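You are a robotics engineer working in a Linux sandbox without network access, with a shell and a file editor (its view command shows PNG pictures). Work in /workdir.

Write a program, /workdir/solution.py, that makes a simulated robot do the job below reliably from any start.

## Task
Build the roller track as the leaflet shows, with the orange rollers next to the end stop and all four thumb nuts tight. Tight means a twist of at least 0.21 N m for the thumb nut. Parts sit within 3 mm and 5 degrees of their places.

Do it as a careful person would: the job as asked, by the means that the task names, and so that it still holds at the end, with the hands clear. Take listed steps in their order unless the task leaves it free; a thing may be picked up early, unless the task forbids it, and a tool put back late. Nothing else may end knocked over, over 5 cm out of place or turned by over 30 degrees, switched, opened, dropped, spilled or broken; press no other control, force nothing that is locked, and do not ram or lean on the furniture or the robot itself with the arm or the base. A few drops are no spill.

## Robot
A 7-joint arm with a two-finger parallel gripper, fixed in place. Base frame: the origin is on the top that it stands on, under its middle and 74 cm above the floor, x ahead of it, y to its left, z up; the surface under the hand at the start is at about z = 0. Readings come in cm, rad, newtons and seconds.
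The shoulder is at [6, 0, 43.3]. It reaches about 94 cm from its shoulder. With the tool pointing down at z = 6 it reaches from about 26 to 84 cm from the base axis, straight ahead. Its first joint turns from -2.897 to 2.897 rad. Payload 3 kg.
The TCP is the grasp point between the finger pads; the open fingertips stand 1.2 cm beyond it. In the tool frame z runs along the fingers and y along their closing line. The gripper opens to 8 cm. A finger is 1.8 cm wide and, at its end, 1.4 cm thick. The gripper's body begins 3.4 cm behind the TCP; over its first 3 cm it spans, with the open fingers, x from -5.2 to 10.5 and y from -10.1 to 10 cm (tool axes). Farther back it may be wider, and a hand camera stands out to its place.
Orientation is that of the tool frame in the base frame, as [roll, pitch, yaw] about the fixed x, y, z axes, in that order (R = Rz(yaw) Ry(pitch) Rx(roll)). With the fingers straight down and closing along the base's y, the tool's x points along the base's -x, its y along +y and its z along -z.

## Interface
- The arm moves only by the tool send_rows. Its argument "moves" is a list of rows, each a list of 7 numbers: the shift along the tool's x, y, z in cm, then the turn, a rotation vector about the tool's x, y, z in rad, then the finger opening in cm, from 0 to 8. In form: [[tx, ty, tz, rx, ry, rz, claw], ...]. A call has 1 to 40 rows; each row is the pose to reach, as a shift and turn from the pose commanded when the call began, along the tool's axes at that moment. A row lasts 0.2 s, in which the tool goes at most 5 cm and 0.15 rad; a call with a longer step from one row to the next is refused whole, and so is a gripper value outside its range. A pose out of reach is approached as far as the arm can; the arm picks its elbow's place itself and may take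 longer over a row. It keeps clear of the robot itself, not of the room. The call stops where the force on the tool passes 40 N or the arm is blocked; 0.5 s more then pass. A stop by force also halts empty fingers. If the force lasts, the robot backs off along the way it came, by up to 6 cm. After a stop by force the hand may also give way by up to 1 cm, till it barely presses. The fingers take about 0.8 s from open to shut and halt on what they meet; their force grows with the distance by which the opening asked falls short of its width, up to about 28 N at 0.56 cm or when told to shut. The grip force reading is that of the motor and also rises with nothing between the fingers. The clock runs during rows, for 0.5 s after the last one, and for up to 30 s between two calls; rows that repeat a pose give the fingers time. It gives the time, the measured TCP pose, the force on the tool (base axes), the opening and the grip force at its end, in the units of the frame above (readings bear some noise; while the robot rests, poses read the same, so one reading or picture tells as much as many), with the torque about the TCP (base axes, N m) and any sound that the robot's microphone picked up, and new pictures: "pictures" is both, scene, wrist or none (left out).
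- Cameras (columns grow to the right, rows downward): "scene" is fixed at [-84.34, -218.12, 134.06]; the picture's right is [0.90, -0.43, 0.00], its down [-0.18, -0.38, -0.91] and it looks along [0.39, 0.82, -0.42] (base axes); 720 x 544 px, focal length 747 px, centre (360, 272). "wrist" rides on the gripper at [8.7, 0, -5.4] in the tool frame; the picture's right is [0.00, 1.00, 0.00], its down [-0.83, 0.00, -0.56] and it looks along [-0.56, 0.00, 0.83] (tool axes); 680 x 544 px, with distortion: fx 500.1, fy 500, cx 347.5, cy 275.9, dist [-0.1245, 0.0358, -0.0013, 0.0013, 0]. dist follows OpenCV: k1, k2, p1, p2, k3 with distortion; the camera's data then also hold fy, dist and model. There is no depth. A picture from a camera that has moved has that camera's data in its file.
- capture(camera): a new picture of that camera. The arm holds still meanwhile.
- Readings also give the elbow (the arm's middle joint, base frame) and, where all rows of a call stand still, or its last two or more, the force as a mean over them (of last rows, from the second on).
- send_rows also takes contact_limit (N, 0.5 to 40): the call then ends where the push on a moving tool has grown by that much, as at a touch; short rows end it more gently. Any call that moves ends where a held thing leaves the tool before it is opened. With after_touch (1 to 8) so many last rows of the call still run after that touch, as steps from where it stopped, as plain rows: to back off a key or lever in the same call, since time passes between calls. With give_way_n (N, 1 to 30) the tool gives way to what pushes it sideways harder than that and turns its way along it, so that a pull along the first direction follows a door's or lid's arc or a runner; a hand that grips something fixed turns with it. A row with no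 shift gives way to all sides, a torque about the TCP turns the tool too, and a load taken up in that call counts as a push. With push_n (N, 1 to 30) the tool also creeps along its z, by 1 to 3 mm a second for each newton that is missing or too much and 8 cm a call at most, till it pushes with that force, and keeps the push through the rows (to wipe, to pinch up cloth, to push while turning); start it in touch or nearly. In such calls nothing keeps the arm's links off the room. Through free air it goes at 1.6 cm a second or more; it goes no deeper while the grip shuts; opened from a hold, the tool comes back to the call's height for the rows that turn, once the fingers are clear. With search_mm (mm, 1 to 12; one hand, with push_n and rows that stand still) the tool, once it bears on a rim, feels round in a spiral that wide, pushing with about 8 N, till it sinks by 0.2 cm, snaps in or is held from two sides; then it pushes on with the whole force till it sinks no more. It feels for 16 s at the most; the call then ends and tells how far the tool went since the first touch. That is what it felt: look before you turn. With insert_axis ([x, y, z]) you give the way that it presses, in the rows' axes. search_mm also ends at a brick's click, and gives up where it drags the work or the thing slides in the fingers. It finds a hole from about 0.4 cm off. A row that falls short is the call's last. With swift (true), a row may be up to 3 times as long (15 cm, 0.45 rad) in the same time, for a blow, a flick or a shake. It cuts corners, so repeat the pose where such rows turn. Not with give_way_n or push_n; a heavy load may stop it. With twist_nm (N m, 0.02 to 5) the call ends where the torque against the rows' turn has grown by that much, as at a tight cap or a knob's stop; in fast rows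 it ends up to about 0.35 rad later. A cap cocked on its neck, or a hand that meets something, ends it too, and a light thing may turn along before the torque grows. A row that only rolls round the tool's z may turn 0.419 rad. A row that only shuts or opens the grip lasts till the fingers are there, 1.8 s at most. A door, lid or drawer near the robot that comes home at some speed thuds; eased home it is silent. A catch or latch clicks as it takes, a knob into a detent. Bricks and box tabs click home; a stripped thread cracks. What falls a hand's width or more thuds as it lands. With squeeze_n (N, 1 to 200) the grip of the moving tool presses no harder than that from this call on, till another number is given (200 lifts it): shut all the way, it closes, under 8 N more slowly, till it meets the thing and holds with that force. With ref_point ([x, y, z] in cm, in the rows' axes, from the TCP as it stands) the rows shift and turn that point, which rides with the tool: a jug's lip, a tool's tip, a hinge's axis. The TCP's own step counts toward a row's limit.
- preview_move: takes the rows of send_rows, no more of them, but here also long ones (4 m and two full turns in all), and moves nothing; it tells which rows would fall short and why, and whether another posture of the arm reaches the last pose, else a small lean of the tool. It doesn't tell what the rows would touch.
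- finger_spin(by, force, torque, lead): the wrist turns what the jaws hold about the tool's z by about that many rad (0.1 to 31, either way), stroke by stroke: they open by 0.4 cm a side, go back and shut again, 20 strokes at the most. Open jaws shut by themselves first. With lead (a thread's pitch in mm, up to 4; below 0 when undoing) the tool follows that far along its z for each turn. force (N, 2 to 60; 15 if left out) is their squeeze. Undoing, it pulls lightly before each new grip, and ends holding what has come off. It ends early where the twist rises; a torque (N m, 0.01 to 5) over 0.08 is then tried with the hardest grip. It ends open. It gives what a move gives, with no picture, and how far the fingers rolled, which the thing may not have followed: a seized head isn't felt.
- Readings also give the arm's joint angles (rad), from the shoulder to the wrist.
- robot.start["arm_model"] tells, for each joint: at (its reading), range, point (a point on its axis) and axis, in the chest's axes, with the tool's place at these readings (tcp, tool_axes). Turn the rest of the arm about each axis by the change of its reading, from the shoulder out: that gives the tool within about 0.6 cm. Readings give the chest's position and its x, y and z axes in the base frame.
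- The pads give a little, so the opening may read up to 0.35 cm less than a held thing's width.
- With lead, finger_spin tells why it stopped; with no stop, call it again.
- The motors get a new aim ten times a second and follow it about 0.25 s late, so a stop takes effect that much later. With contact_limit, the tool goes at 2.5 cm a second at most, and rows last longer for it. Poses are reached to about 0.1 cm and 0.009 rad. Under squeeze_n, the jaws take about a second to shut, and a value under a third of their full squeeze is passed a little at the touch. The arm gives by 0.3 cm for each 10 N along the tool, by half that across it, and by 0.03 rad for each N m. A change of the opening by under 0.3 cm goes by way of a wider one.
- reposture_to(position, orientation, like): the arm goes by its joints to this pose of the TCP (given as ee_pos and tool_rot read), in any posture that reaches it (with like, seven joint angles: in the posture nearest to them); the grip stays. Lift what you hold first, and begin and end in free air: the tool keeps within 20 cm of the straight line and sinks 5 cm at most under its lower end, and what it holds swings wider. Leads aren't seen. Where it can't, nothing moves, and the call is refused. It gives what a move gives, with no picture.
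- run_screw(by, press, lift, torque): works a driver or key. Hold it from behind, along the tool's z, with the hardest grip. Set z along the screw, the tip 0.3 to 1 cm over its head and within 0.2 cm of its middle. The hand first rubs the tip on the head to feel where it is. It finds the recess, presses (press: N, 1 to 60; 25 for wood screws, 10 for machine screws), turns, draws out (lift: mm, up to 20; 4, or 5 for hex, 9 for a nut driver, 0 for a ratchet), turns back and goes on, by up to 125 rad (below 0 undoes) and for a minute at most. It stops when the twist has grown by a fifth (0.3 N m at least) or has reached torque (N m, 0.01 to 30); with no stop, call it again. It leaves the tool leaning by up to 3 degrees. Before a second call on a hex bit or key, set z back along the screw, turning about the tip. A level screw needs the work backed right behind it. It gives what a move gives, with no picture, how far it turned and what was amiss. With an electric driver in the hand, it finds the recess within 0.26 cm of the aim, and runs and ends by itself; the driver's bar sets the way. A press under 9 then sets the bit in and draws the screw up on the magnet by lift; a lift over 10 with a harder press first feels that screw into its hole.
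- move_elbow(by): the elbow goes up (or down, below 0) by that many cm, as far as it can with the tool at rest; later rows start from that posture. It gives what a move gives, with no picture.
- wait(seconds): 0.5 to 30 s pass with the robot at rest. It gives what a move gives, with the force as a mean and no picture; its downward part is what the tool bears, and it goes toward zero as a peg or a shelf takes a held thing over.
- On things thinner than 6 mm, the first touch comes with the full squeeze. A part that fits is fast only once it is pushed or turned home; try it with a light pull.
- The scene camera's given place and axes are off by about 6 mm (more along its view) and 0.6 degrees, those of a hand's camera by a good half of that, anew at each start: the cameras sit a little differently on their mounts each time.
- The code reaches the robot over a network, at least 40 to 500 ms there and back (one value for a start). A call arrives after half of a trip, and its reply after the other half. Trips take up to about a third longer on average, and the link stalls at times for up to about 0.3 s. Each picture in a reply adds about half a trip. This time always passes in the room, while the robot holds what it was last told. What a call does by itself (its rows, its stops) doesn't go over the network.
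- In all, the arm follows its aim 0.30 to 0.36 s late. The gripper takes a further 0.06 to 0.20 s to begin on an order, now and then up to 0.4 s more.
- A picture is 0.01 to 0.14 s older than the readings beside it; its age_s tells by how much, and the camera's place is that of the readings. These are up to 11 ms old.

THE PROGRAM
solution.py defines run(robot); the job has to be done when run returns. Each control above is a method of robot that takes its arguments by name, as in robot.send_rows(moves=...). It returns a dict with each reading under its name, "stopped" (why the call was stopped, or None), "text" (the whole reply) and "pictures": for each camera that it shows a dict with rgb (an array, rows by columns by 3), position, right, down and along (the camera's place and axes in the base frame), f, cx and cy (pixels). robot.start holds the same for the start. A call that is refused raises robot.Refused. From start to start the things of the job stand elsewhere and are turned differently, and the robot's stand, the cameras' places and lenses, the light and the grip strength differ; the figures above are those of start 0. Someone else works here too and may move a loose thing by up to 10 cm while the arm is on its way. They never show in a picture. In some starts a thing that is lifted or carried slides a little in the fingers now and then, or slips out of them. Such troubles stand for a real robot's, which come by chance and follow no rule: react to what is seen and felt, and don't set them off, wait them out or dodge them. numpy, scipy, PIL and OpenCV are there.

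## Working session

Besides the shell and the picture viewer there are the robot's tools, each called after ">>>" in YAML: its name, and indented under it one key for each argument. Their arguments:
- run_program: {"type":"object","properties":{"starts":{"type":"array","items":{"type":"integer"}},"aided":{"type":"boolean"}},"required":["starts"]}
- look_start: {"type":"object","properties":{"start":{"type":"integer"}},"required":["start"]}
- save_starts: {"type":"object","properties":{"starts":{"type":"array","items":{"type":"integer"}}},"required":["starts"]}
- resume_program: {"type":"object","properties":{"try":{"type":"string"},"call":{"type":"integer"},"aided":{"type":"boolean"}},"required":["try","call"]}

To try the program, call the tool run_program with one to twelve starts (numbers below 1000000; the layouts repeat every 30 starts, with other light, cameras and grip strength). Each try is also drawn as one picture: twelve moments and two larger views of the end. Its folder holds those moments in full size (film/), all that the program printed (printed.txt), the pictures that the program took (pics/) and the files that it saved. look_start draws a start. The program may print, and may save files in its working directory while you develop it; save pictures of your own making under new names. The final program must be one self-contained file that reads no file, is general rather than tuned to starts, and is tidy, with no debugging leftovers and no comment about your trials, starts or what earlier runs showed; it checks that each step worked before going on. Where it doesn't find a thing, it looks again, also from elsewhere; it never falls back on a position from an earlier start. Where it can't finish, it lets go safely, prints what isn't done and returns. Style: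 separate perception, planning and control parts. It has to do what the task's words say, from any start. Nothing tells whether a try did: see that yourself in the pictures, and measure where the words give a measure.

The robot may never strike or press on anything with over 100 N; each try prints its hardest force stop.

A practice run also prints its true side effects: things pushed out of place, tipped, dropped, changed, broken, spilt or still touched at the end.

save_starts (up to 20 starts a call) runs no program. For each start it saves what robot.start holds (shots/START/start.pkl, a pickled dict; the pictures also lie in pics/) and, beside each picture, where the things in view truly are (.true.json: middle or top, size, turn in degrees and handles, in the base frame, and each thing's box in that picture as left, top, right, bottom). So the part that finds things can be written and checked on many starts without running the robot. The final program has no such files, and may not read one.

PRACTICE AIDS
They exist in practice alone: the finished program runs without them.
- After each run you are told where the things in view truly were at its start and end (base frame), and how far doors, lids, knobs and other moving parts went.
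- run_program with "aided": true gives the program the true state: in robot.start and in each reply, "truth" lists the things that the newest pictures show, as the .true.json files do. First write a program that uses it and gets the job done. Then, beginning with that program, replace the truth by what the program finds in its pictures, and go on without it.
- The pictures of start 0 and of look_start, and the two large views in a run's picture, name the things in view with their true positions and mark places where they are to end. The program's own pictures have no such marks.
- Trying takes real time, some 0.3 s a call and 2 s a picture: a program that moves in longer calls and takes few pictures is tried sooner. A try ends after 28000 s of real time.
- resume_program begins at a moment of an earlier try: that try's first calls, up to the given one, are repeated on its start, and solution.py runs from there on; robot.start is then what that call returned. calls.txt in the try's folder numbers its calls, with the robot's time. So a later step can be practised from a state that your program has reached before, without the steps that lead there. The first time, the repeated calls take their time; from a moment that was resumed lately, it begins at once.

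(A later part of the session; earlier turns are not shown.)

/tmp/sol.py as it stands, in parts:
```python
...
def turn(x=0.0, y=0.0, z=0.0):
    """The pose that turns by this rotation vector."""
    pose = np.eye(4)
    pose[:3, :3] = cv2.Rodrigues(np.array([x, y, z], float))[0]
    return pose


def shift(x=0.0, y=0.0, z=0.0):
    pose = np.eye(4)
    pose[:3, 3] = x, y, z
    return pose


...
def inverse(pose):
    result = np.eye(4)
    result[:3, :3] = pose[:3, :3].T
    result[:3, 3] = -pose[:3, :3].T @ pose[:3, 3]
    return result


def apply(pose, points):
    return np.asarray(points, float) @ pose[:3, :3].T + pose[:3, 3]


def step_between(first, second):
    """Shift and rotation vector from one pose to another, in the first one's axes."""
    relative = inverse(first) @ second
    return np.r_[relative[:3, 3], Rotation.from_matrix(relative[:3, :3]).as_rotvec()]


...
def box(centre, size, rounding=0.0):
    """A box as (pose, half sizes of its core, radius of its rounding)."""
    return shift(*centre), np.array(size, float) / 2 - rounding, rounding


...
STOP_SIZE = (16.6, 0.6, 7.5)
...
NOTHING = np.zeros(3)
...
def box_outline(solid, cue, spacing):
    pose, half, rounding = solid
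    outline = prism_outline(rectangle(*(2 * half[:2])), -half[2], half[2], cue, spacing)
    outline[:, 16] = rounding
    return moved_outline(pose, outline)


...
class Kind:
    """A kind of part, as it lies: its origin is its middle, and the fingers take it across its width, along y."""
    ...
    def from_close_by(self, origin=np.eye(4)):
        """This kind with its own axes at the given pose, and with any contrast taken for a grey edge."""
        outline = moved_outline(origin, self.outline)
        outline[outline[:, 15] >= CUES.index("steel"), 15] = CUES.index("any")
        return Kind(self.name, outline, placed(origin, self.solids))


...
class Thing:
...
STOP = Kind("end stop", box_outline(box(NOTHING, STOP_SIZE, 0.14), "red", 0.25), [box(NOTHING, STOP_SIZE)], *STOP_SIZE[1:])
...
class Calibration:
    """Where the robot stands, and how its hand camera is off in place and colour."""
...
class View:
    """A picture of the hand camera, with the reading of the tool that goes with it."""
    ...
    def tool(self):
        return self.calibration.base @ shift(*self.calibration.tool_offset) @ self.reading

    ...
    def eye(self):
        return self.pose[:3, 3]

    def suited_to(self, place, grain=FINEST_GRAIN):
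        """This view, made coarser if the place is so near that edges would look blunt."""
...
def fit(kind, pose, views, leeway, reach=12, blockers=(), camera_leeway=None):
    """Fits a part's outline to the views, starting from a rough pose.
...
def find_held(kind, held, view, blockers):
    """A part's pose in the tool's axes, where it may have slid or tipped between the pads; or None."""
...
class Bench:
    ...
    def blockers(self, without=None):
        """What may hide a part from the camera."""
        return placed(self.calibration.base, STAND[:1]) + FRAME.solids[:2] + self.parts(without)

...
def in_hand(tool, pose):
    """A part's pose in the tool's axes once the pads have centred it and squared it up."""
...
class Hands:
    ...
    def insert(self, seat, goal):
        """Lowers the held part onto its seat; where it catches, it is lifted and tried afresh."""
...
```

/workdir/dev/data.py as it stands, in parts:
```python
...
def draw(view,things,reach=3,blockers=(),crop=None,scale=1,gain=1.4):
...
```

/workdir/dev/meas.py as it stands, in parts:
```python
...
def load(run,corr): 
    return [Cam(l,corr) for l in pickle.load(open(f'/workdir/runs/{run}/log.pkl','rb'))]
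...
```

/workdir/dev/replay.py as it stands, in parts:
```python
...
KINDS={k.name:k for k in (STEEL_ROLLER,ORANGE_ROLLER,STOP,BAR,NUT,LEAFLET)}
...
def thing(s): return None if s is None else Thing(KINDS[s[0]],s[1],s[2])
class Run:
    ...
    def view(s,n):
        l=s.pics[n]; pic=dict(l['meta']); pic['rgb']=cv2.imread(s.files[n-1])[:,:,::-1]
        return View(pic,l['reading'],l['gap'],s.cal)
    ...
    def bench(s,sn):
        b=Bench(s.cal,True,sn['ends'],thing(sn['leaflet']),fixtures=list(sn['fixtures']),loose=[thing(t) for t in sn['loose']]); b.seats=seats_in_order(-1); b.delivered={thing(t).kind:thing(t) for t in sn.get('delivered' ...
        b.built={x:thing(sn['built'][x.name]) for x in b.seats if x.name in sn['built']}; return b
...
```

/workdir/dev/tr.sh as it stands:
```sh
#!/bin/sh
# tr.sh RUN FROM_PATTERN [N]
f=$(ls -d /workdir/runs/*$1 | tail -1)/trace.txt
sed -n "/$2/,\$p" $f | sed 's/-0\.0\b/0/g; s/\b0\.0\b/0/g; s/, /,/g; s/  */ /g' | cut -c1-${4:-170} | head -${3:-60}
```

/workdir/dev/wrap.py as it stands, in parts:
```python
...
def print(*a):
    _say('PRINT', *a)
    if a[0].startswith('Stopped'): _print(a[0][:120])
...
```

```bash
cd /workdir && for s in 40 47 44; do echo == $s; sh dev/tr.sh 025_start$s 'DROP' 200 140 | sed '/ADVANCE guide/,$d' | grep -v 'search\|steer\|ADVANCE\|let go' | cut -c7- | head -42; done
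```

```text
== 40
c49] DROP
c50] !! move Slipped the end stop slipped out of the fingers
c59] add flat st [-9.88,-29.94,3.4] y0.54 s0.99 tilt [0.14,0] err [0.05,-0.05,0.13] TILT 85
c59] INSPECT []
c59] take flat st [-9.88,-29.94,3.4] y0.54 s0.99 tilt [0.14,0] grip [-0.58,0,-1.24,0,-0.25,0] 8.0 -> stop's holder
c61] again True p23 d [-0.02,-0.02,-0.01,0,0] s0.79 err [0.05,-0.08,0.12] TILT 85
c64] creep False left [-0.14,0.06,-0.07] F [0.3,-0.1,-0.9] T [0.01,0,0.03]
c65] grip True 7.39 36.7 [-10.43,-30.45,4.55]
c69] held p24 d [-0.234,-0.03,0.097,-0.001] err [-0.08,-0.08,0.02] TILT 87
c72] STOP reposture_to the held thing left the tool; the commanded pose is now the measured one
c72] !! swing Slipped the end stop slipped out of the fingers
c81] add flat st [-14.99,-32.08,2.56] y0.29 s1.00 tilt [0.17,0] err [0.04,0.01,0.09] TILT 87
c81] INSPECT []
c81] drag flat st [-14.99,-32.08,2.56] y0.29 s1.00 tilt [0.17,0] [-19.01,-33.29,3.37] [-1.0,-12.0,0]
c84] again True p28 d [-0.09,0.01,0.01,0,0] s0.90 err [-0.05,-0.01,0.09] TILT 87
c86] creep True left [0.09,0.01,-0.38] F [-0.2,0.1,0.4] T [-0.02,-0.01,-0.03]
c89] press True [-0.2,2.4,7.3]
c91] creep False left [0.03,0,0.09] F [-0.1,-0.2,0] T [-0.01,-0.02,0]
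c101] add flat st [-15.99,-40.29,2.24] y0.37 s0.96 tilt [0.18,0.01] err [0.04,0.01,0.07] TILT 98
c101] take flat st [-15.99,-40.29,2.24] y0.37 s0.96 tilt [0.18,0.01] grip [-2.0,0,-1.05,0,0,-3.14] 8.0 -> stop's holder
c103] again True p32 d [0.02,0.09,-0.03,0,-0.01] s0.82 err [0.03,0.1,0.05] TILT 98
c105] creep False left [0.06,-0.04,-0.1] F [0,0.7,-0.1] T [0,0,-0.02]
c106] grip False 0 27.4 [-18.11,-40.99,3.07]
c107] !! take Lost the end stop is not where it was
c114] add flat st [-13.81,-47.71,1.78] y0.43 s1.00 tilt [0.18,0] err [0.03,-0.02,0.11] TILT 90
c114] take flat st [-13.81,-47.71,1.78] y0.43 s1.00 tilt [0.18,0] grip [0,0,-1.05,0,0,-3.14] 8.0 -> stop's holder
c116] again True p36 d [-0.12,0.04,0.01,0,0] s1.00 err [-0.1,-0.03,0.09] TILT 90
c119] creep False left [0.1,0.07,0.03] F [0.3,0,-0.4] T [-0.01,0,0.03]
c120] grip True 7.39 36.8 [-14.21,-47.86,2.74]
c124] held p37 d [-0.01,0.028,-0.032,0.007] err [-0.11,-0.03,0.08] TILT 90
c129] held p38 d [-0.004,0.002,-0.011,0.004] err [-0.08,-0.01,0.02] TILT 90
c132] creep True left [0.07,-0.01,-0.27] F [-1.0,1.0,0.5] T [-0.08,0.01,0.08]
c133] held p39 d [0.008,-0.019,-0.021,-0.002] err [-0.1,0,0.05] TILT 90
c141] add upended [-15.09,-33.99,8.92] y-1.57 s0.99 tilt [0,0.06] err [0.04,0,0.15] TILT 90
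c141] take upended [-15.09,-33.99,8.92] y-1.57 s0.99 tilt [0,0.06] grip [2.2,0,-3.0,-1.51,0,2.76] 2.6 -> stop's holder
c146] again True p43 d [0.05,0.06,0,0,0] s1.00 err [0.1,-0.05,0.16] TILT 90
c148] creep False left [-0.05,0.01,0.03] F [-1.2,0.1,0.4] T [0.02,0.01,-0.02]
c149] grip True 0.58 37.1 [-15.26,-36.25,11.86]
c153] held p44 d [0.002,0.011,-0.126,-0.005] err [-0.03,-0.07,0] TILT 90
c156] REFUSED reposture_to it found no way there; nothing moved [-1.0,0.29,-0.17,2.38,0.24,0.61,0.19] [-0.86,0.42,-0.29,2.37,-2.41,0.1
c158] REFUSED reposture_to it found no way there; nothing moved [-0.93,0.36,-0.22,2.38,-1.09,0.4,-1.61] [-0.86,0.42,-0.29,2.37,-2.41,0
c162] held p45 d [-0.03,-0.041,-0.119,-0.004] err [-0.01,-0.03,0.07] TILT 180
== 47
c45] DROP
c46] !! move OutOfReach the arm does not reach a pose
c46] PUT BACK
c48] STOP send_rows stopped in row 21: the held thing left the tool; the commanded pose is now the measured one
c48] !! move Slipped the end stop slipped out of the fingers
c57] add flat st [-15.45,-40.76,1.87] y0.50 s0.68 tilt [0.15,0] err [-0.03,0.05,-0.2] TILT 80
c57] take flat st [-15.45,-40.76,1.87] y0.50 s0.68 tilt [0.15,0] grip [-2.0,0,-1.05,0,0,-3.14] 8.0 -> stop's holder
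c59] again True p22 d [0.14,0.07,0.12,0,0] s0.75 err [0.04,0.17,-0.07] TILT 80
c64] creep False left [-0.13,0.04,-0.01] F [0.3,0.6,-0.3] T [0,0.03,0.01]
c65] grip False 4.06 31.1 [-17.43,-41.69,3.3]
c66] !! take Lost the end stop is not where it was
c75] add flat st [-14.66,-42.21,1.98] y0.76 s0.94 tilt [0.18,0] err [-0.04,0.01,0.1] TILT 85
c75] take flat st [-14.66,-42.21,1.98] y0.76 s0.94 tilt [0.18,0] grip [0,0,-1.05,0,0,-3.14] 8.0 -> stop's holder
c77] again True p26 d [0.05,0.01,0.01,0,0] s0.78 err [-0.02,0.05,0.11] TILT 85
c80] creep False left [0.03,-0.06,0.01] F [-1.0,-0.4,0.2] T [-0.01,0.03,0.01]
c81] grip True 7.39 31.3 [-14.79,-42.24,3.04]
c82] STOP send_rows stopped in row 3: the held thing left the tool; the commanded pose is now the measured one
c82] !! move Slipped the end stop slipped out of the fingers
c94] add flat st [-14.36,-42.39,1.99] y0.81 s0.99 tilt [0.18,0.01] err [-0.04,0.02,0.11] TILT 85
c94] INSPECT []
c94] take flat st [-14.36,-42.39,1.99] y0.81 s0.99 tilt [0.18,0.01] grip [0,0,-1.05,0,0,-3.14] 8.0 -> stop's holder
c96] again True p30 d [-0.04,0.06,0.01,0,0] s0.81 err [-0.11,0.04,0.11] TILT 85
c100] creep False left [0.03,0.05,-0.01] F [-0.3,0.2,0.5] T [-0.04,0,-0.02]
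c101] grip True 7.42 30.9 [-14.6,-42.56,3.02]
c105] held p31 d [-0.02,0.097,0.072,0.016] err [-0.08,-0.02,0.08] TILT 87
c109] held p32 d [0.001,-0.009,-0.043,0.002] err [-0.02,-0.07,0.11] TILT 90
c111] creep True left [0,-0.04,-1.83] F [0.2,-0.1,0.8] T [0.05,-0.04,0]
c112] held p33 d [0.007,-0.018,0.002,-0.001] err [-0.07,-0.1,0.03] TILT 90
c114] held p34 d [-0.007,0.027,0.009,0.001] err [-0.09,-0.11,0.09] TILT 90
c118] creep True left [-0.06,0.03,-1.84] F [0,-0.4,1.6] T [0.08,-0.04,0]
c119] held p35 d [0,0.011,-0.006,0.001] err [-0.1,-0.1,0.04] TILT 90
c121] held p36 d [-0.002,-0.017,0.019,0] err [-0.11,-0.12,0] TILT 90
c123] creep True left [0,0.16,-1.84] F [0.7,0.6,0.5] T [0.04,-0.01,-0.02]
c124] held p37 d [0,-0.017,-0.004,-0.002] err [-0.04,-0.09,0.05] TILT 90
c126] held p38 d [0.004,0.041,0.008,0.002] err [-0.01,-0.06,0.05] TILT 90
c128] creep True left [-0.04,0.08,-1.86] F [0.4,0.5,0.3] T [-0.09,-0.02,0]
c129] held p39 d [0.001,-0.049,-0.002,-0.002] err [-0.06,-0.08,0.06] TILT 90
c131] held p40 d [0.004,0.034,-0.012,0.001] err [-0.05,-0.15,0.03] TILT 90
c134] creep True left [0,-0.01,-1.82] F [0.5,0.3,1.3] T [0.05,-0.03,-0.01]
c135] held p41 d [0,-0.019,-0.011,0] err [-0.06,-0.11,0.02] TILT 91
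c137] held p42 d [0,0.016,0.042,0.001] err [-0.11,-0.09,0.07] TILT 90
c139] creep True left [0.03,0.01,-1.84] F [-0.3,-0.5,1.3] T [0.06,-0.03,0]
== 44
c57] DROP
c58] !! swing Slipped the end stop slipped out of the fingers
c68] add end sto [-14.44,-34.18,4.32] y-1.57 s1.00 err [0.04,0.07,0.1]
c68] INSPECT []
c68] take end sto [-14.44,-34.18,4.32] y-1.57 s1.00 grip [-1.5,0,-1.1,0,0,-3.14] 2.6 -> end stop in its slot
c74] again True p23 d [-0.05,-0.04,0,0,0] s1.00 err [-0.01,0.12,0.1]
c76] creep False left [-0.05,-0.02,-0.01] F [-0.1,-0.3,-0.8] T [0,-0.03,0.02]
c77] grip True 0.56 31.8 [-14.43,-32.61,5.44]
c81] held p24 d [-0.129,-0.063,-0.089,0.037] err [-0.02,0.21,0.07]
c82] REFUSED reposture_to it found no way there; nothing moved [-1.22,0.4,0.14,2.68,2.38,-0.09,-1.11] [-0.74,0.29,-0.07,2.74,0.02,0.15
c86] held p25 d [0.31,-0.054,-0.186,0.009] err [-0.06,0.08,-0.12]
c88] creep True left [-0.12,-0.01,-2.54] F [0.5,0,-0.5] T [0,-0.01,0]
c89] held p26 d [-0.095,-0.011,-0.087,0.018] err [-0.03,0.11,-0.2]
c91] held p27 d [0.139,0.015,0.153,-0.028] err [-0.13,0.16,-0.07]
c94] creep True left [-0.01,-0.06,-0.42] F [0.4,0.1,0.2] T [0,-0.1,-0.08]
c95] held p28 d [0.252,0.111,-0.591,0.002] err [-0.4,0.01,-0.65]
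c97] held p29 d [-0.103,-0.081,0.371,-0.011] err [-0.26,0.1,-0.3]
c102] creep True left [-0.06,0.08,-2.88] F [-2.8,2.6,-1.1] T [0.13,0.16,-0.05]
c103] held p30 d [-0.164,-0.062,0.05,0.028] err [-0.09,0.09,-0.25] TILT 5
c105] held p31 d [-0.005,0.024,0.146,-0.017] err [-0.12,0.11,-0.07]
c109] creep True left [-0.1,-0.02,-2.39] F [-0.3,-0.8,-1.5] T [0,0,-0.02]
c110] held p32 d [-0.001,0.001,0.009,-0.018] err [-0.13,0.12,-0.16] TILT 5
c112] held p33 d [0.048,-0.015,0.172,-0.02] err [-0.09,0.17,0.01]
c114] creep True left [-0.18,0.14,-2.66] F [-0.9,-0.7,-0.7] T [-0.01,-0.03,-0.02]
c115] held p34 d [-0.052,0.004,-0.092,0.007] err [-0.08,0.15,-0.09]
c117] held p35 d [0.053,0.002,-0.023,-0.02] err [-0.13,0.15,-0.15]
c119] creep True left [-0.17,0.01,-2.59] F [0.2,1.7,-0.5] T [0.05,0.02,0.03]
c120] held p36 d [0.003,0.005,0.152,-0.014] err [-0.06,0.1,-0.03]
c121] !! insert Trouble the end stop does not go onto its seat
c121] PUT BACK
c123] REFUSED reposture_to it found no way there; nothing moved [-0.85,0.29,0,2.76,-0.14,0.08,-3.09] [-1.37,0.37,-0.18,2.69,-2.38,-0.1
c127] held p37 d [0.005,-0.005,-0.127,-0.023] err [-0.1,-0.16,-0.07]
c129] creep True left [0,-0.01,-1.68] F [-0.1,-0.1,0.8] T [0.04,-0.01,0.02]
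c130] held p38 d [-0.062,-0.01,0.155,0.003] err [-0.17,-0.02,0.04]
c132] held p39 d [0.021,0.04,-0.107,-0.002] err [-0.1,-0.12,-0.08]
c136] creep True left [0.05,-0.06,-1.62] F [-1.0,-1.3,0.3] T [-0.04,0.02,-0.01]
c137] held p40 d [0.031,-0.01,0.026,0.007] err [-0.09,-0.06,-0.05]
c139] held p41 d [-0.055,0.013,-0.071,-0.008] err [-0.14,-0.06,-0.1]
c141] creep True left [-0.03,-0.02,-1.69] F [0.1,-0.1,0.6] T [0.07,-0.06,-0.01]
c142] held p42 d [0.05,-0.006,0.125,0.001] err [-0.1,-0.04,0]
c144] held p43 d [-0.085,0.029,-0.019,0.003] err [-0.04,-0.01,-0.03]
c146] creep True left [0.01,0.09,-0.22] F [-0.5,0.8,0.4] T [0.06,0,0.02]
```

```bash
cd /workdir && cat > /tmp/a2.py <<'EOF'
import sys; sys.path.insert(0,'/workdir/dev')
from replay import *
R=Run(sys.argv[1]); ims=[]
for n in map(int,sys.argv[2:]):
    v=R.view(n); sn=[s for s in R.snaps if s['tag'] in('held','again') and s['pics']==n-1]
    th=[]
    if sn and sn[0]['tag']=='held':
        k=KINDS[sn[0]['kind']]; h=find_held(k,sn[0]['before'],v,R.bench(sn[0]).blockers()); th=[Thing(k.from_close_by(),v.tool@(sn[0]['before'] if h is None else h))]
    elif sn: th=[thing(sn[0]['thing'])]
    ims.append(cv2.resize(draw(v,th,gain=1.3),None,fx=.75,fy=.75,interpolation=cv2.INTER_AREA))
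while len(ims)%3: ims.append(ims[0]*0)
cv2.imwrite('/tmp/o.png',np.vstack([np.hstack(ims[i:i+3]) for i in range(0,len(ims),3)]))
EOF
python /tmp/a2.py 025_start44 24 25 26 27 28 30
```

```text
(no output)
```

View /tmp/o.png

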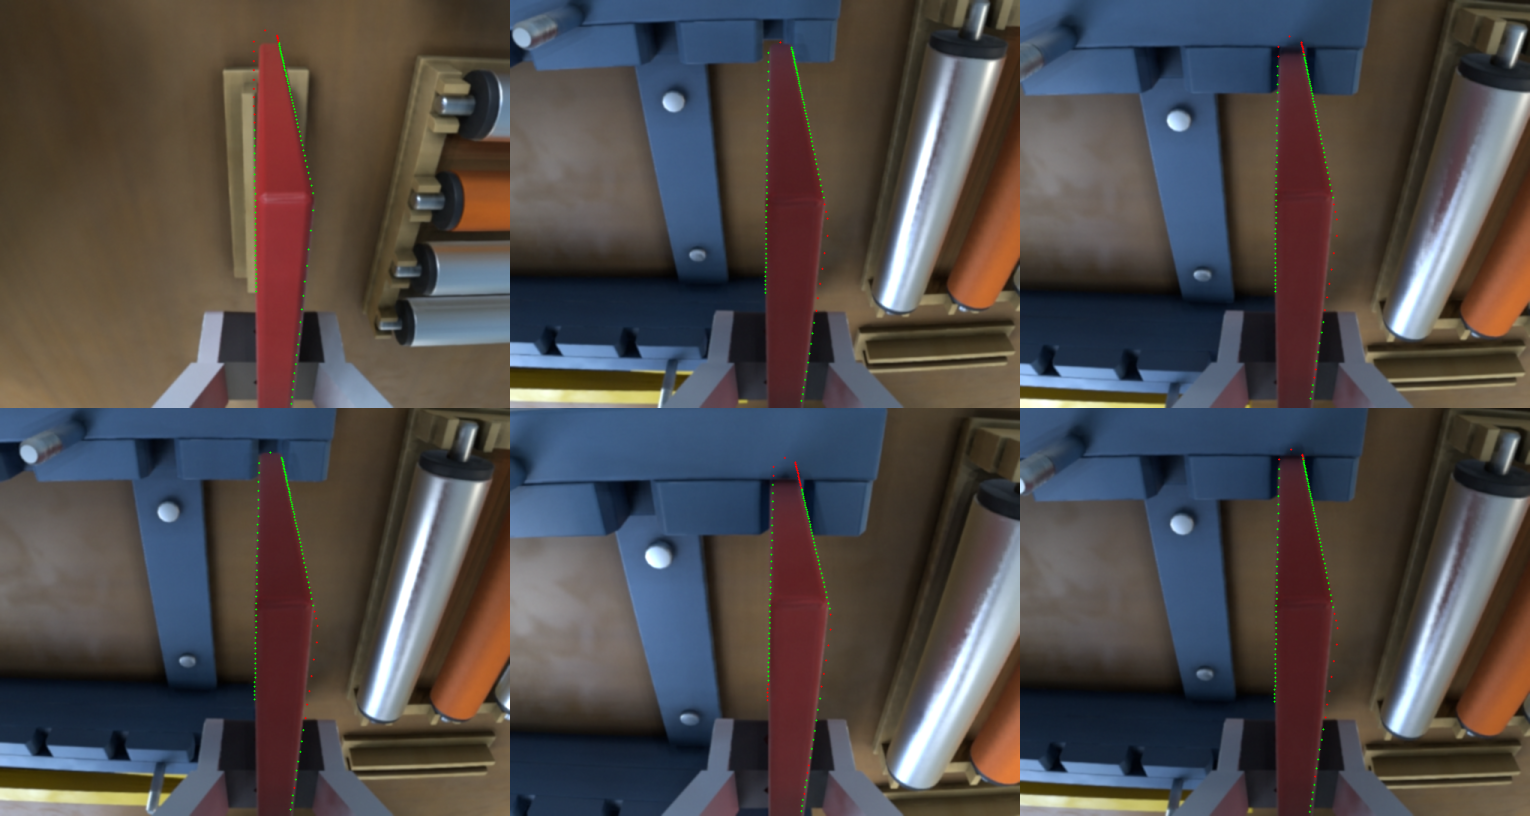

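```bash
cd /workdir && cat > /tmp/t13.py <<'EOF'
import sys; sys.path.insert(0,'/workdir/dev')
from replay import *
import sol
if not os.path.exists('/tmp/stopset.pkl'):
    S=[]
    for d in sorted(glob.glob('/workdir/runs/02[1-5]_*')):
        try: R=Run(d)
        except Exception: continue
        first=None
        for sn in R.snaps:
            if sn['tag']=='advance': first=None
            if sn['tag']!='held' or sn['kind']!='end stop' or sn['pics']+1 not in R.pics: continue
            n=sn['pics']+1; T=[t for t in R.pics[n]['truth'] or [] if 'stop' in t['name']]
            if not T: continue
            l=R.pics[n]; pic=dict(l['meta']); pic['rgb']=cv2.imread(R.files[n-1])[:,:,::-1]
            S.append((d[-11:],n,pic,l['reading'],l['gap'],R.snaps[-1]['cal'],sn['before'],R.bench(sn).blockers(),apply(R.base,T[0]['centre'])+[0,0,.1],T[0]['tilt']))
    pickle.dump(S,open('/tmp/stopset.pkl','wb'))
S=pickle.load(open('/tmp/stopset.pkl','rb'))
def test(fn,label,verbose=False):
    E=[];none=0
    for name,n,pic,rd,gap,cal,before,bl,p,tilt in S:
        v=View(pic,rd,gap,Calibration(*cal)); h=fn(before,v,bl)
        if h is None: none+=1; continue
        P=v.tool@h; e=P[:3,:3].T@(P[:3,3]-p); t=np.degrees(np.arccos(abs(P[2,2])))-min(tilt,180-tilt)
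        E.append([*e,t])
        if verbose and (np.abs(e).max()>.22 or abs(t)>2): print(name,n,np.round(E[-1],2))
    E=np.abs(E); print(label,len(E),'none',none,'med',np.median(E,0).round(2),'p90',np.percentile(E,90,axis=0).round(2),'max',E.max(0).round(2),flush=True)
if __name__=='__main__': test(lambda b,v,bl: find_held(STOP,b,v,bl),'now',True)
EOF
OMP_NUM_THREADS=1 python /tmp/t13.py
```

```text
021_start12 74 [ 0.29  0.06 -0.51 -6.07]
021_start12 75 [ 0.78  0.05 -0.13 -2.05]
021_start12 76 [ 0.73  0.04 -0.35 -1.97]
021_start12 77 [0.46 0.08 0.13 0.2 ]
021_start12 78 [0.3  0.08 0.38 1.97]
021_start12 79 [-0.63  0.01  0.87  7.82]
021_start12 80 [-0.56 -0.01  0.78 -7.17]
021_start12 81 [-0.55 -0.04  0.68 -5.23]
021_start12 82 [-0.34 -0.01  0.75 -4.81]
021_start12 83 [-0.67  0.02  1.12 -3.48]
021_start12 84 [-0.72 -0.01  0.93 -8.03]
021_start12 85 [-0.77  0.04  1.01 -5.33]
024_start21 73 [-0.02  0.03  0.26  0.82]
024_start24 70 [-0.02 -0.    0.33 -0.21]
024_start24 71 [0.05 0.03 0.29 0.19]
025_start37 19 [-0.01 -0.04  0.36  0.93]
025_start44 19 [ 0.04  0.09 -0.17  3.31]
025_start44 24 [-0.21 -0.02 -0.04  2.26]
025_start44 26 [ 0.03 -0.11 -0.3  -3.54]
025_start44 27 [ 0.13 -0.16 -0.17 -2.56]
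025_start44 28 [ 0.4   0.   -0.74 -2.78]
025_start44 29 [ 0.26 -0.1  -0.4  -2.38]
025_start44 30 [ 0.08 -0.09 -0.35 -3.83]
025_start44 31 [ 0.12 -0.11 -0.17 -2.9 ]
025_start44 32 [ 0.12 -0.12 -0.27 -3.65]
025_start44 33 [ 0.09 -0.17 -0.09 -2.07]
025_start44 34 [ 0.08 -0.15 -0.19 -3.78]
025_start44 35 [ 0.12 -0.15 -0.25 -3.14]
025_start44 36 [ 0.06 -0.1  -0.13 -2.06]
025_start44 49 [ 0.01 -0.11 -0.24  2.58]
025_start44 51 [ 0.25  0.01 -0.62 -1.41]
025_start44 53 [ 0.23 -0.02 -0.39 -1.3 ]
025_start45 19 [ 0.27 -0.06  0.49 -0.15]
025_start45 20 [ 0.54 -0.08  0.47  2.  ]
now 141 none 1 med [0.05 0.03 0.11 0.48] p90 [0.27 0.1  0.38 2.9 ] max [0.78 0.17 1.12 8.03]
```

```bash
cd /workdir && cat > /tmp/t14.py <<'EOF'
import sys; sys.path.insert(0,'/tmp')
from t13 import *
def chain(fn,label,verbose=False):
    E=[];none=0; last=(None,None); h=None
    for name,n,pic,rd,gap,cal,before,bl,p,tilt in S:
        v=View(pic,rd,gap,Calibration(*cal))
        if not(last[0]==name and n-last[1]<=1): h=before
        last=(name,n); g=fn(h,v,bl)
        if g is None: none+=1; continue
        h=g; P=v.tool@h; e=P[:3,:3].T@(P[:3,3]-p); t=np.degrees(np.arccos(abs(P[2,2])))-min(tilt,180-tilt)
        E.append([*e,t])
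        if verbose and (np.abs(e).max()>.22 or abs(t)>2): print(name,n,np.round(E[-1],2),tilt)
    E=np.abs(E); print(label,len(E),'none',none,'med',np.median(E,0).round(2),'p90',np.percentile(E,90,axis=0).round(2),'max',E.max(0).round(2),flush=True)
def make(leeway,tip=1,rounding=.14,square=True,grain=55):
    o=box_outline(box(NOTHING,STOP_SIZE,rounding),'red',.25)
    short=np.abs(o[:,4])>.9
    K=Kind('s',np.vstack([o]+[o[short]]*(tip-1)),STOP.solids,.6,7.5)
    def fn(held,view,blockers):
        shape, focus = K.from_close_by(held), apply(view.tool, [4, 0, 0])
        coarse, fine = view.suited_to(focus), view.suited_to(focus, grain)
        slides = itertools.product(np.arange(-0.5, 4.35, 0.5),(0, -0.08, 0.08, -0.18, 0.18))
        best, best_score = None, 0.62
        for z, pitch in sorted(slides, key=lambda slide: np.abs(slide) @ (1, 8)):
            rough = fit(shape, view.tool @ shift(0, 0, z) @ turn(0, pitch, 0), [coarse], leeway, 10, blockers)
            if rough.support > 0.6:
                found = fit(shape, rough.pose, [fine], leeway, 5, blockers)
                score = found.support - 0.04 * np.abs(step_between(view.tool, found.pose)) @ (1, 1, 1, 8, 8, 8)
                if score > best_score: best, best_score = inverse(view.tool) @ found.pose @ held, score
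            if best_score > 0.78: break
        if best is not None and square: best=in_hand(np.eye(4),best)
        return best
    return fn
if __name__=='__main__':
    chain(lambda b,v,bl: find_held(STOP,b,v,bl),'now')
    chain(make((.3,.03,.3,0,.05,.003),tip=8),'tip8')
    chain(make((.3,.1,.3,.015,.05,.01),tip=8),'tip8 lateral')
    chain(make((.03,.1,.3,.015,.05,.01),tip=8),'tip8 lateral x.03')
    chain(make((0,.1,.3,.015,.05,.01),tip=8),'tip8 lateral x0',True)
    chain(make((0,.1,.3,.015,.05,.01),tip=1),'tip1 lateral x0')
EOF
OMP_NUM_THREADS=1 python /tmp/t14.py
```

```text
now 142 none 0 med [0.04 0.03 0.1  0.48] p90 [0.18 0.1  0.3  3.29] max [0.54 0.17 0.74 6.07]
tip8 141 none 1 med [0.05 0.03 0.1  0.44] p90 [0.17 0.05 0.49 1.3 ] max [0.88 0.08 1.18 8.62]
tip8 lateral 142 none 0 med [0.05 0.03 0.11 0.49] p90 [0.17 0.05 0.44 2.35] max [0.35 0.08 1.11 7.39]
tip8 lateral x.03 142 none 0 med [0.05 0.03 0.14 0.46] p90 [0.16 0.05 0.55 2.01] max [0.26 0.08 1.13 5.37]
021_start12 73 [ 0.02 -0.01  0.26  0.88] 0
021_start12 74 [ 0.18  0.04 -0.44 -3.97] 19
021_start12 75 [ 0.27  0.02 -0.58 -5.23] 18
021_start12 76 [ 0.19  0.01 -0.57 -0.29] 3
021_start12 77 [ 0.17  0.06 -0.66  1.16] 2
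021_start12 78 [ 0.18  0.05 -0.52  4.71] 0
021_start12 79 [ 0.19  0.   -0.62  5.29] 0
021_start12 80 [ 0.19 -0.02 -0.62  4.56] 9
021_start12 81 [ 0.15 -0.05 -0.5   5.06] 8
021_start12 82 [ 0.17 -0.02 -0.58  4.82] 6
021_start12 83 [ 0.21  0.01 -0.6   4.34] 6
021_start12 84 [ 0.14 -0.02 -0.41  4.26] 9
021_start12 85 [ 0.18  0.06 -0.62  4.29] 8
021_start20 76 [-0.1  -0.05  0.23  1.17] 0
022_start12 68 [ 0.03  0.01 -0.12  2.56] 0
022_start20 79 [-0.1  -0.02  0.26  0.62] 1
022_start28 82 [ 0.1   0.03 -0.17  2.22] 0
/022_start6 66 [-0.18  0.01 -0.44  1.39] 2
/022_start6 67 [-0.16 -0.03 -0.43  2.2 ] 0
/022_start6 68 [-0.19 -0.01 -0.58  2.12] 0
/022_start9 79 [ 0.11  0.   -0.22  0.48] 0
/022_start9 80 [ 0.08  0.03 -0.27  0.7 ] 0
024_start11 72 [ 0.16 -0.07 -0.19  2.23] 0
/024_start2 77 [ 0.06  0.04  0.26 -0.26] 1
024_start21 71 [-0.29 -0.01  1.41  4.97] 1
024_start24 69 [ 0.01 -0.02  0.28  0.8 ] 0
024_start24 70 [0.01 0.04 0.42 0.64] 1
/024_start7 82 [ 0.   -0.04 -0.28  0.76] 0
025_start31 19 [0.06 0.03 0.54 1.54] 0
025_start31 24 [-0.15 -0.01  0.48  0.37] 0
025_start31 25 [-0.18  0.01  0.85  0.7 ] 1
025_start31 26 [-0.17  0.03  0.64  1.67] 0
025_start38 26 [-0.08  0.02 -0.21  3.18] 0
025_start44 19 [0.09 0.01 0.66 0.51] 0
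025_start44 24 [-0.07  0.04  0.45  0.67] 0
025_start44 25 [-0.13  0.04  0.3  -0.38] 2
025_start44 26 [-0.1   0.02  0.16 -2.42] 4
025_start44 27 [-0.09 -0.05  0.57  0.04] 3
025_start44 28 [-0.05  0.    0.48  0.5 ] 3
025_start44 29 [-0.1  -0.02  0.5   0.36] 3
025_start44 30 [-0.06  0.05  0.81  0.73] 5
025_start44 31 [-0.04  0.01  0.42 -0.64] 4
025_start44 32 [-0.04 -0.01  0.09 -2.5 ] 5
025_start44 33 [-0.08 -0.04  0.48 -0.14] 4
025_start44 34 [-0.11 -0.02  0.17 -2.44] 4
025_start44 35 [-0.03 -0.02  0.45 -0.83] 4
025_start44 37 [0.02 0.02 0.35 0.73] 2
025_start44 38 [-0.05 -0.03  0.39  0.43] 1
025_start44 39 [ 0.01 -0.01  0.31  0.5 ] 1
025_start44 40 [-0.06  0.02  0.4   0.66] 1
025_start44 41 [-0.02 -0.05  0.26  0.45] 1
025_start44 42 [-0.08  0.01  0.39  0.02] 1
025_start44 43 [-0.02  0.03  0.34  0.14] 1
025_start44 44 [-0.02  0.03  0.26  0.1 ] 1
025_start44 49 [-0.09 -0.02  0.6   1.44] 0
025_start44 50 [-0.15 -0.04  0.59  0.46] 2
025_start44 51 [-0.13 -0.02  0.5   1.14] 2
025_start44 52 [-0.17 -0.02  0.68  1.03] 2
025_start44 53 [-0.09 -0.02  0.62  0.91] 2
025_start45 19 [-0.02  0.04  0.62 -1.76] 4
025_start45 25 [-0.09 -0.01  0.6  -0.51] 1
025_start45 26 [-0.15 -0.04  0.69  0.15] 1
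025_start45 27 [-0.12 -0.04  0.27  0.75] 0
025_start54 19 [0.05 0.01 0.29 0.69] 0
tip8 lateral x0 142 none 0 med [0.05 0.03 0.19 0.62] p90 [0.17 0.05 0.6  2.44] max [0.29 0.08 1.41 5.29]
tip1 lateral x0 142 none 0 med [0.07 0.03 0.17 0.72] p90 [0.18 0.05 0.56 2.78] max [0.28 0.08 0.73 5.5 ]
```

```bash
cd /workdir; wc -l src/*.py; ls; ls dev
```

```text
   116 src/00_head.py
   224 src/10_parts.py
   263 src/20_view.py
   199 src/25_find.py
   107 src/28_bench.py
    96 src/30_kin.py
   198 src/35_route.py
   345 src/40_plan.py
   188 src/50_arm.py
   140 src/55_scout.py
   326 src/60_job.py
  2202 total
dev
pics
runs
shots
solution.py
src
start0
trace.txt
cam.py
data.py
drop.py
ed.py
exp_kin.py
f1.py
heldset.py
kin.py
layouts.pkl
layouts.py
lib0.py
lib1.py
lib2.py
meas.py
mk.sh
mont.py
plantest.py
replay.py
slips.py
survey_run.py
tr.sh
wrap.py
```

```bash
cd /workdir; cat src/60_job.py
```

```text
# =============================================================================
# Control: handling the parts
# =============================================================================

TIGHT_TWIST = 0.28  # N m; above the 0.21 that is asked for by more than the readings' noise
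TIGHTENING_STEP = 0.09
TURNING_HEIGHT = RAIL_TOP + BAR.height + FINGERTIP + 0.35
TRIAL_OFFSETS = ((0, 0), (0, 0), (0.13, 0), (-0.13, 0), (0, 0.12), (0, -0.12))


class Lost(Trouble):
    """A part is not where it was thought to be."""

    def __init__(self, thing):
        super().__init__(f"the {thing.kind.name} is not where it was")
        self.thing = thing


class Hands:
    """Takes, sets down, drags and turns single parts."""

    def __init__(self, arm, scout, bench):
        self.arm, self.scout, self.bench = arm, scout, bench
        self.held, self.origin = np.eye(4), None

    @property
    def part(self):
        """The pose of the held part."""
        return self.arm.pose @ self.held

    def _correction(self, thing):
        """How a part lies now against how it was thought to, by a look from close by."""
        before = thing.pose
        if not self.scout.look_again(thing):
            raise Lost(thing)
        if not is_small(step_between(before, thing.pose), 0.7, 0.06):
            raise Trouble(f"the {thing.kind.name} has moved")
        return thing.pose @ inverse(before)

    def _look_at_held(self, seat):
        """Corrects the held part's pose; only a part that is to be built in must be seen."""
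        found = self.scout.look_at_held(self.arm.load, self.held)
        if found is None and seat.built_in:
            raise Trouble(f"the {seat.kind.name} has slid too far in the fingers")
        self.held = self.held if found is None else found

    def take(self, transfer):
        arm, thing = self.arm, transfer.thing
        arm.travel(transfer.approach, transfer.grip.opening)
        correction = self._correction(thing)
        grip = correction @ transfer.grip.pose
        arm.settle(grip @ shift(z=-min(FINGERTIP + thing.kind.height / 2 + 0.4, 5.5)))
        arm.creep(straight_path(arm.aim, grip, 0.35), 8.0)
        if distance(arm.pose, grip) > 0.4:
            raise OutOfReach(transfer.grip.pose)
        if not arm.grip(thing.kind):
            arm.open_to(transfer.grip.opening)
            raise Lost(thing)
        self.held = in_hand(arm.pose, thing.pose)
        self.origin = Seat("place it came from", thing.kind, self.part, transfer.lift[0][2, 3] - grip[2, 3], False)
        self.bench.loose.remove(thing)
        for corner in transfer.lift:
            arm.move(correction @ corner)
        self._look_at_held(transfer.seat)

    def carry(self, seat):
        """Brings the held part to just above a seat, and returns the pose that it is to have there; or None."""
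        for goal in itertools.islice(self.scout.planner().goals(seat, self.held, margin=-0.15), 6):
            if self.scout.travel(lambda planner: planner.carry(seat, goal, self.held, planner.joints, planner.pose)):
                return goal
        return None

    def _lower(self, poses):
        """Takes the held part slowly through some poses until it bears, and tells whether it is about down."""
        tools = [pose @ inverse(self.held) for pose in poses]
        self.arm.settle(tools[0])
        self.arm.creep(tools[1:], 6.0)
        return self.part[2, 3] < poses[-1][2, 3] + 0.55

    def _ease_in(self, seat, goal):
        """Eases a part that has caught to and fro under a light push, and lowers it further if it then sinks."""
        arm = self.arm
        arm.rub([shift(*(0.18 * side * goal[:3, axis])) @ arm.aim for axis in (1, 0) for side in (-1, 1, 0)], 3.5, 0.08)
        if self.part[2, 3] < goal[2, 3] + seat.entry - 0.5:
            bottom = level(*self.part[:2, 3], goal[2, 3] - 0.3, heading(goal))
            arm.creep(straight_path(arm.aim, bottom @ inverse(self.held), 0.13), 6.0)

    def insert(self, seat, goal):
        """Lowers the held part onto its seat; where it catches, it is lifted and tried afresh."""
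        arm = self.arm
        for offset in TRIAL_OFFSETS:
            self._look_at_held(seat)
            if not self.scout.planner().has_room(seat, goal @ inverse(self.held), margin=-0.3):
                raise Trouble(f"the {seat.kind.name} has slid too far in the fingers")
            is_down = self._lower(way_in(seat, shift(*offset) @ goal, arm.aim))
            if not is_down and seat.built_in and seat.kind is not STOP:
                self._ease_in(seat, goal)
            self._look_at_held(seat)
            if seat.holds(self.part):
                return
            tilt = abs(self.part[2, 0] - goal[2, 0])
            arm.move(raised(arm.aim, goal[2, 3] + seat.entry + 0.9 - self.part[2, 3] + 8 * tilt))
        raise Trouble(f"the {seat.kind.name} does not go onto its seat")

    def bring(self, transfer):
        """Takes a part and sets it on a seat, where it is still held."""
        seat = transfer.seat
        self.take(transfer)
        goal = self.carry(seat)
        if goal is None:
            raise OutOfReach(transfer.grip.pose)
        if seat.kind is NUT and seat.built_in:
            self.start_nut(seat, goal)
        else:
            self.insert(seat, goal)
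        self.origin = None
        return Thing(seat.kind, goal)

    def let_go(self):
        arm = self.arm
        arm.open_to(release_opening(arm.load) if arm.load else max(arm.opening, min(arm.gap + 0.5, 8.0)))
        arm.retreat(min(6.0, 20.0 - arm.aim[2, 3]))

    def _put_back(self):
        self.arm.move(raised(self.arm.aim, 2.0))
        goal = self.carry(self.origin)
        if goal is not None:
            self.insert(self.origin, goal)
            self.origin = None

    def free(self):
        """Puts a carried part back where it came from or, failing that, down where it is; then draws back."""
        arm = self.arm
        with suppress(Trouble):
            if arm.load and self.origin:
                self._put_back()
        with suppress(Trouble):
            if arm.load and self.origin:
                arm.creep(straight_path(arm.aim, raised(arm.aim, FINGERTIP - arm.aim[2, 3]), 0.3), 4.0)
        self.let_go()

    def start_nut(self, seat, goal):
        """Sets the held nut on its stud and turns it, until a light pull shows that the thread has taken."""
        arm, on_stud = self.arm, goal[2, 3] + seat.entry - 0.22
        for _ in range(4):
            self._look_at_held(seat)
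            self._lower(straight_path(raised(goal, seat.entry + 0.5), raised(goal, 0.1), 0.08))
            if self.part[2, 3] > on_stud:
                arm.feel_for_hole()
            if self.part[2, 3] < on_stud:
                axis = shift(*self.part[:3, 3])
                arm.through([axis @ turn(z=-angle) @ inverse(axis) @ arm.aim
                             for angle in np.linspace(0, FIRST_TURN, 19)[1:]], push_n=3.0)
                if arm.creep(straight_path(arm.aim, raised(arm.aim, 0.6), 0.06), 7.0):
                    return
            arm.move(raised(goal, seat.entry + 1.0) @ inverse(self.held))
        raise Trouble("the thumb nut does not go onto its stud")

    def _regrip_nut(self, seat, nut):
        """Turns the open hand back as far as it can go and grips the nut; returns how far it can then turn."""
        arm = self.arm
        arm.open_to(release_opening(NUT))
        arm.move(pointing_down(*seat.pose[:2, 3], TURNING_HEIGHT, heading(arm.aim)))
        back = self.scout.planner().stroke(nut, -LONGEST_STROKE)
        if back:
            arm.roll(back)
        arm.settle(pointing_down(*seat.pose[:2, 3], TURNING_HEIGHT, heading(arm.aim)))
        if not arm.grip(NUT, 28.0):
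            raise Trouble("the thumb nut is not on its stud")
        stroke = self.scout.planner().stroke(nut, LONGEST_STROKE)
        if stroke < 0.5:
            raise Trouble("the hand has no room to turn the thumb nut")
        return stroke

    def tighten_nut(self, seat, nut):
        """Runs a nut down in long strokes and, once it is snug, in small steps until the twist is enough."""
        arm, turned, snug = self.arm, 0.0, False
        if not arm.load:
            poses = [pointing_down(*nut.place[:2], TURNING_HEIGHT, yaw) for yaw in np.pi * np.array([1.0, 0.5, 1.5, 0.0])]
            if not any(self.scout.go(raised(pose, 3.0), release_opening(NUT), [pose]) for pose in poses):
                raise Trouble("the hand cannot get at the thumb nut")
        while turned < 2.5 * 2 * np.pi * seat.entry / THREAD_PITCH:
            stroke = self._regrip_nut(seat, nut)
            turned += stroke
            if not snug:
                snug = arm.roll(stroke, 0.25, THREAD_PITCH, twist_nm=0.2) or arm.twist > 0.12
                continue
            twists = [0.0]
            for _ in range(min(20, int(stroke / TIGHTENING_STEP))):
                arm.roll(TIGHTENING_STEP)
                twists.append(arm.twist)
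                if min(twists[-2:]) > TIGHT_TWIST or twists[-1] > TIGHT_TWIST + 0.07:
                    return
            snug = max(twists[-8:]) > 0.12
        raise Trouble("the thumb nut does not get tight")

    def drag(self, drag):
        """Draws a part over the table, and returns the place where it should be then."""
        arm, thing = self.arm, drag.thing
        arm.travel(drag.approach, 0.0)
        correction = self._correction(thing)
        touch, step = correction @ drag.touch, drag.end[:3, 3] - drag.touch[:3, 3]
        try:
            arm.settle(touch @ shift(z=-0.7))
        except OutOfReach as trouble:
            raise OutOfReach(drag.touch) from trouble
        if not (arm.creep(straight_path(arm.aim, touch @ shift(z=0.6), 0.12), 5.0) and arm.press(7.0)):
            raise Lost(thing)
        if arm.creep(straight_path(arm.aim, shift(*step) @ arm.aim, 0.3), 20.0):
            self.bench.out_of_reach.append(drag.touch)
        self.bench.loose.remove(thing)
        arm.retreat(4.0)
        return thing.place + step

    def push_leaflet(self):
        """Slides the leaflet back a little, where it leaves no room for the hand over the far rail."""
        push = self.scout.planner().leaflet_push()
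        if push and not self.scout.go(push[0], 8.0, push[1:]):
            raise OutOfReach(push[0])
        self.bench.leaflet_pushed = True
        if push:
            self.arm.creep(straight_path(*push, 0.25), 15.0)
            self.arm.move(push[0])
            self.scout.find_leaflet()


# =============================================================================
# The job
# =============================================================================

TRIES = 12  # for each seat


class Job:
    def __init__(self, robot):
        self.bench = Bench(Calibration())
        self.arm = Arm(robot, self.bench.calibration)
        self.scout = Scout(self.arm, self.bench)
        self.hands = Hands(self.arm, self.scout, self.bench)

    def build(self):
        """Fills the seats in their order, and looks over the work before it is covered and at the end."""
        self.scout.survey()
        tries = dict.fromkeys(self.bench.seats, TRIES)
        for kinds in ((*ROLLERS, STOP), PARTS):
            while seats := [seat for seat in self.bench.open_seats() if seat.kind in kinds]:
                seat = seats[0]
                if not self.bench.of_kind(seat.kind):
                    self.scout.search()
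                if not self.bench.of_kind(seat.kind):
                    raise Trouble(f"no {seat.kind.name} is to be seen")
                if not tries[seat]:
                    raise Trouble(f"the {seat.name} could not be fitted")
                tries[seat] -= 1
                self._try(seat)
                if seats[-1] in self.bench.built:
                    self._reopen(self.scout.inspect())

    def _try(self, seat):
        """Takes one step towards filling a seat, and sets things right after trouble."""
        try:
            self._advance(seat)
        except Trouble as trouble:
            print(f"Trouble with the {seat.name}: {trouble}.")
            if isinstance(trouble, OutOfReach):
                self.bench.out_of_reach.append(trouble.pose)
            if isinstance(trouble, Lost):
                self.bench.loose.remove(trouble.thing)
            self.hands.free()
            self.scout.search(trouble.thing.place if isinstance(trouble, Lost) else self.hands.part[:3, 3])
            if isinstance(trouble, Slipped):
                self._reopen(self.scout.inspect())

    def _reopen(self, seats):
        """Takes parts that do not sit right for loose ones again, and looks how they lie."""
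        for seat in seats:
            print(f"The {seat.name} does not sit right.")
            del self.bench.built[seat]
        for seat in seats:
            self.scout.search(seat.pose[:3, 3])

    def _advance(self, seat):
        """Does the next thing that a seat needs: fits a part, or first brings one to where it can be taken."""
        bench, hands, planner = self.bench, self.hands, self.scout.planner()
        things = bench.of_kind(seat.kind)
        if seat.kind is BAR and not bench.leaflet_pushed:
            return hands.push_leaflet()
        for thing in filter(seat.has_caught, things):
            return self._finish(seat, thing)
        buried = [nut for nut in bench.of_kind(NUT) if seat.kind in ROLLERS and in_frame(nut.place)]
        step = planner.rescue(buried) or planner.next_step(things, seat)
        if step is None:
            bench.out_of_reach.clear()
            raise Trouble(f"the hand cannot get at any {seat.kind.name}")
        if isinstance(step, Drag):
            return self.scout.search(hands.drag(step))
        thing = hands.bring(step)
        if step.seat is seat:
            bench.add(thing)
            return self._finish(seat, thing)
        hands.let_go()
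        return self.scout.search(thing.place)

    def _finish(self, seat, thing):
        """Tightens a part on its seat if it is a nut, lets go of it and checks how it sits."""
        if seat.kind is NUT:
            self.hands.tighten_nut(seat, thing)
        self.hands.let_go()
        self.bench.loose.remove(thing)
        self.bench.built[seat] = thing
        self.bench.out_of_reach.clear()
        if not self.scout.confirms(seat, [self.arm.look()]):
            self._reopen([seat])


def run(robot):
    job = Job(robot)
    try:
        job.build()
    except Trouble as trouble:
        undone = ", ".join(seat.name for seat in job.bench.open_seats()) or "the whole track"
        print(f"Stopped, as {trouble}. Not done: {undone}.")
    else:
        print("The roller track is built.")
```

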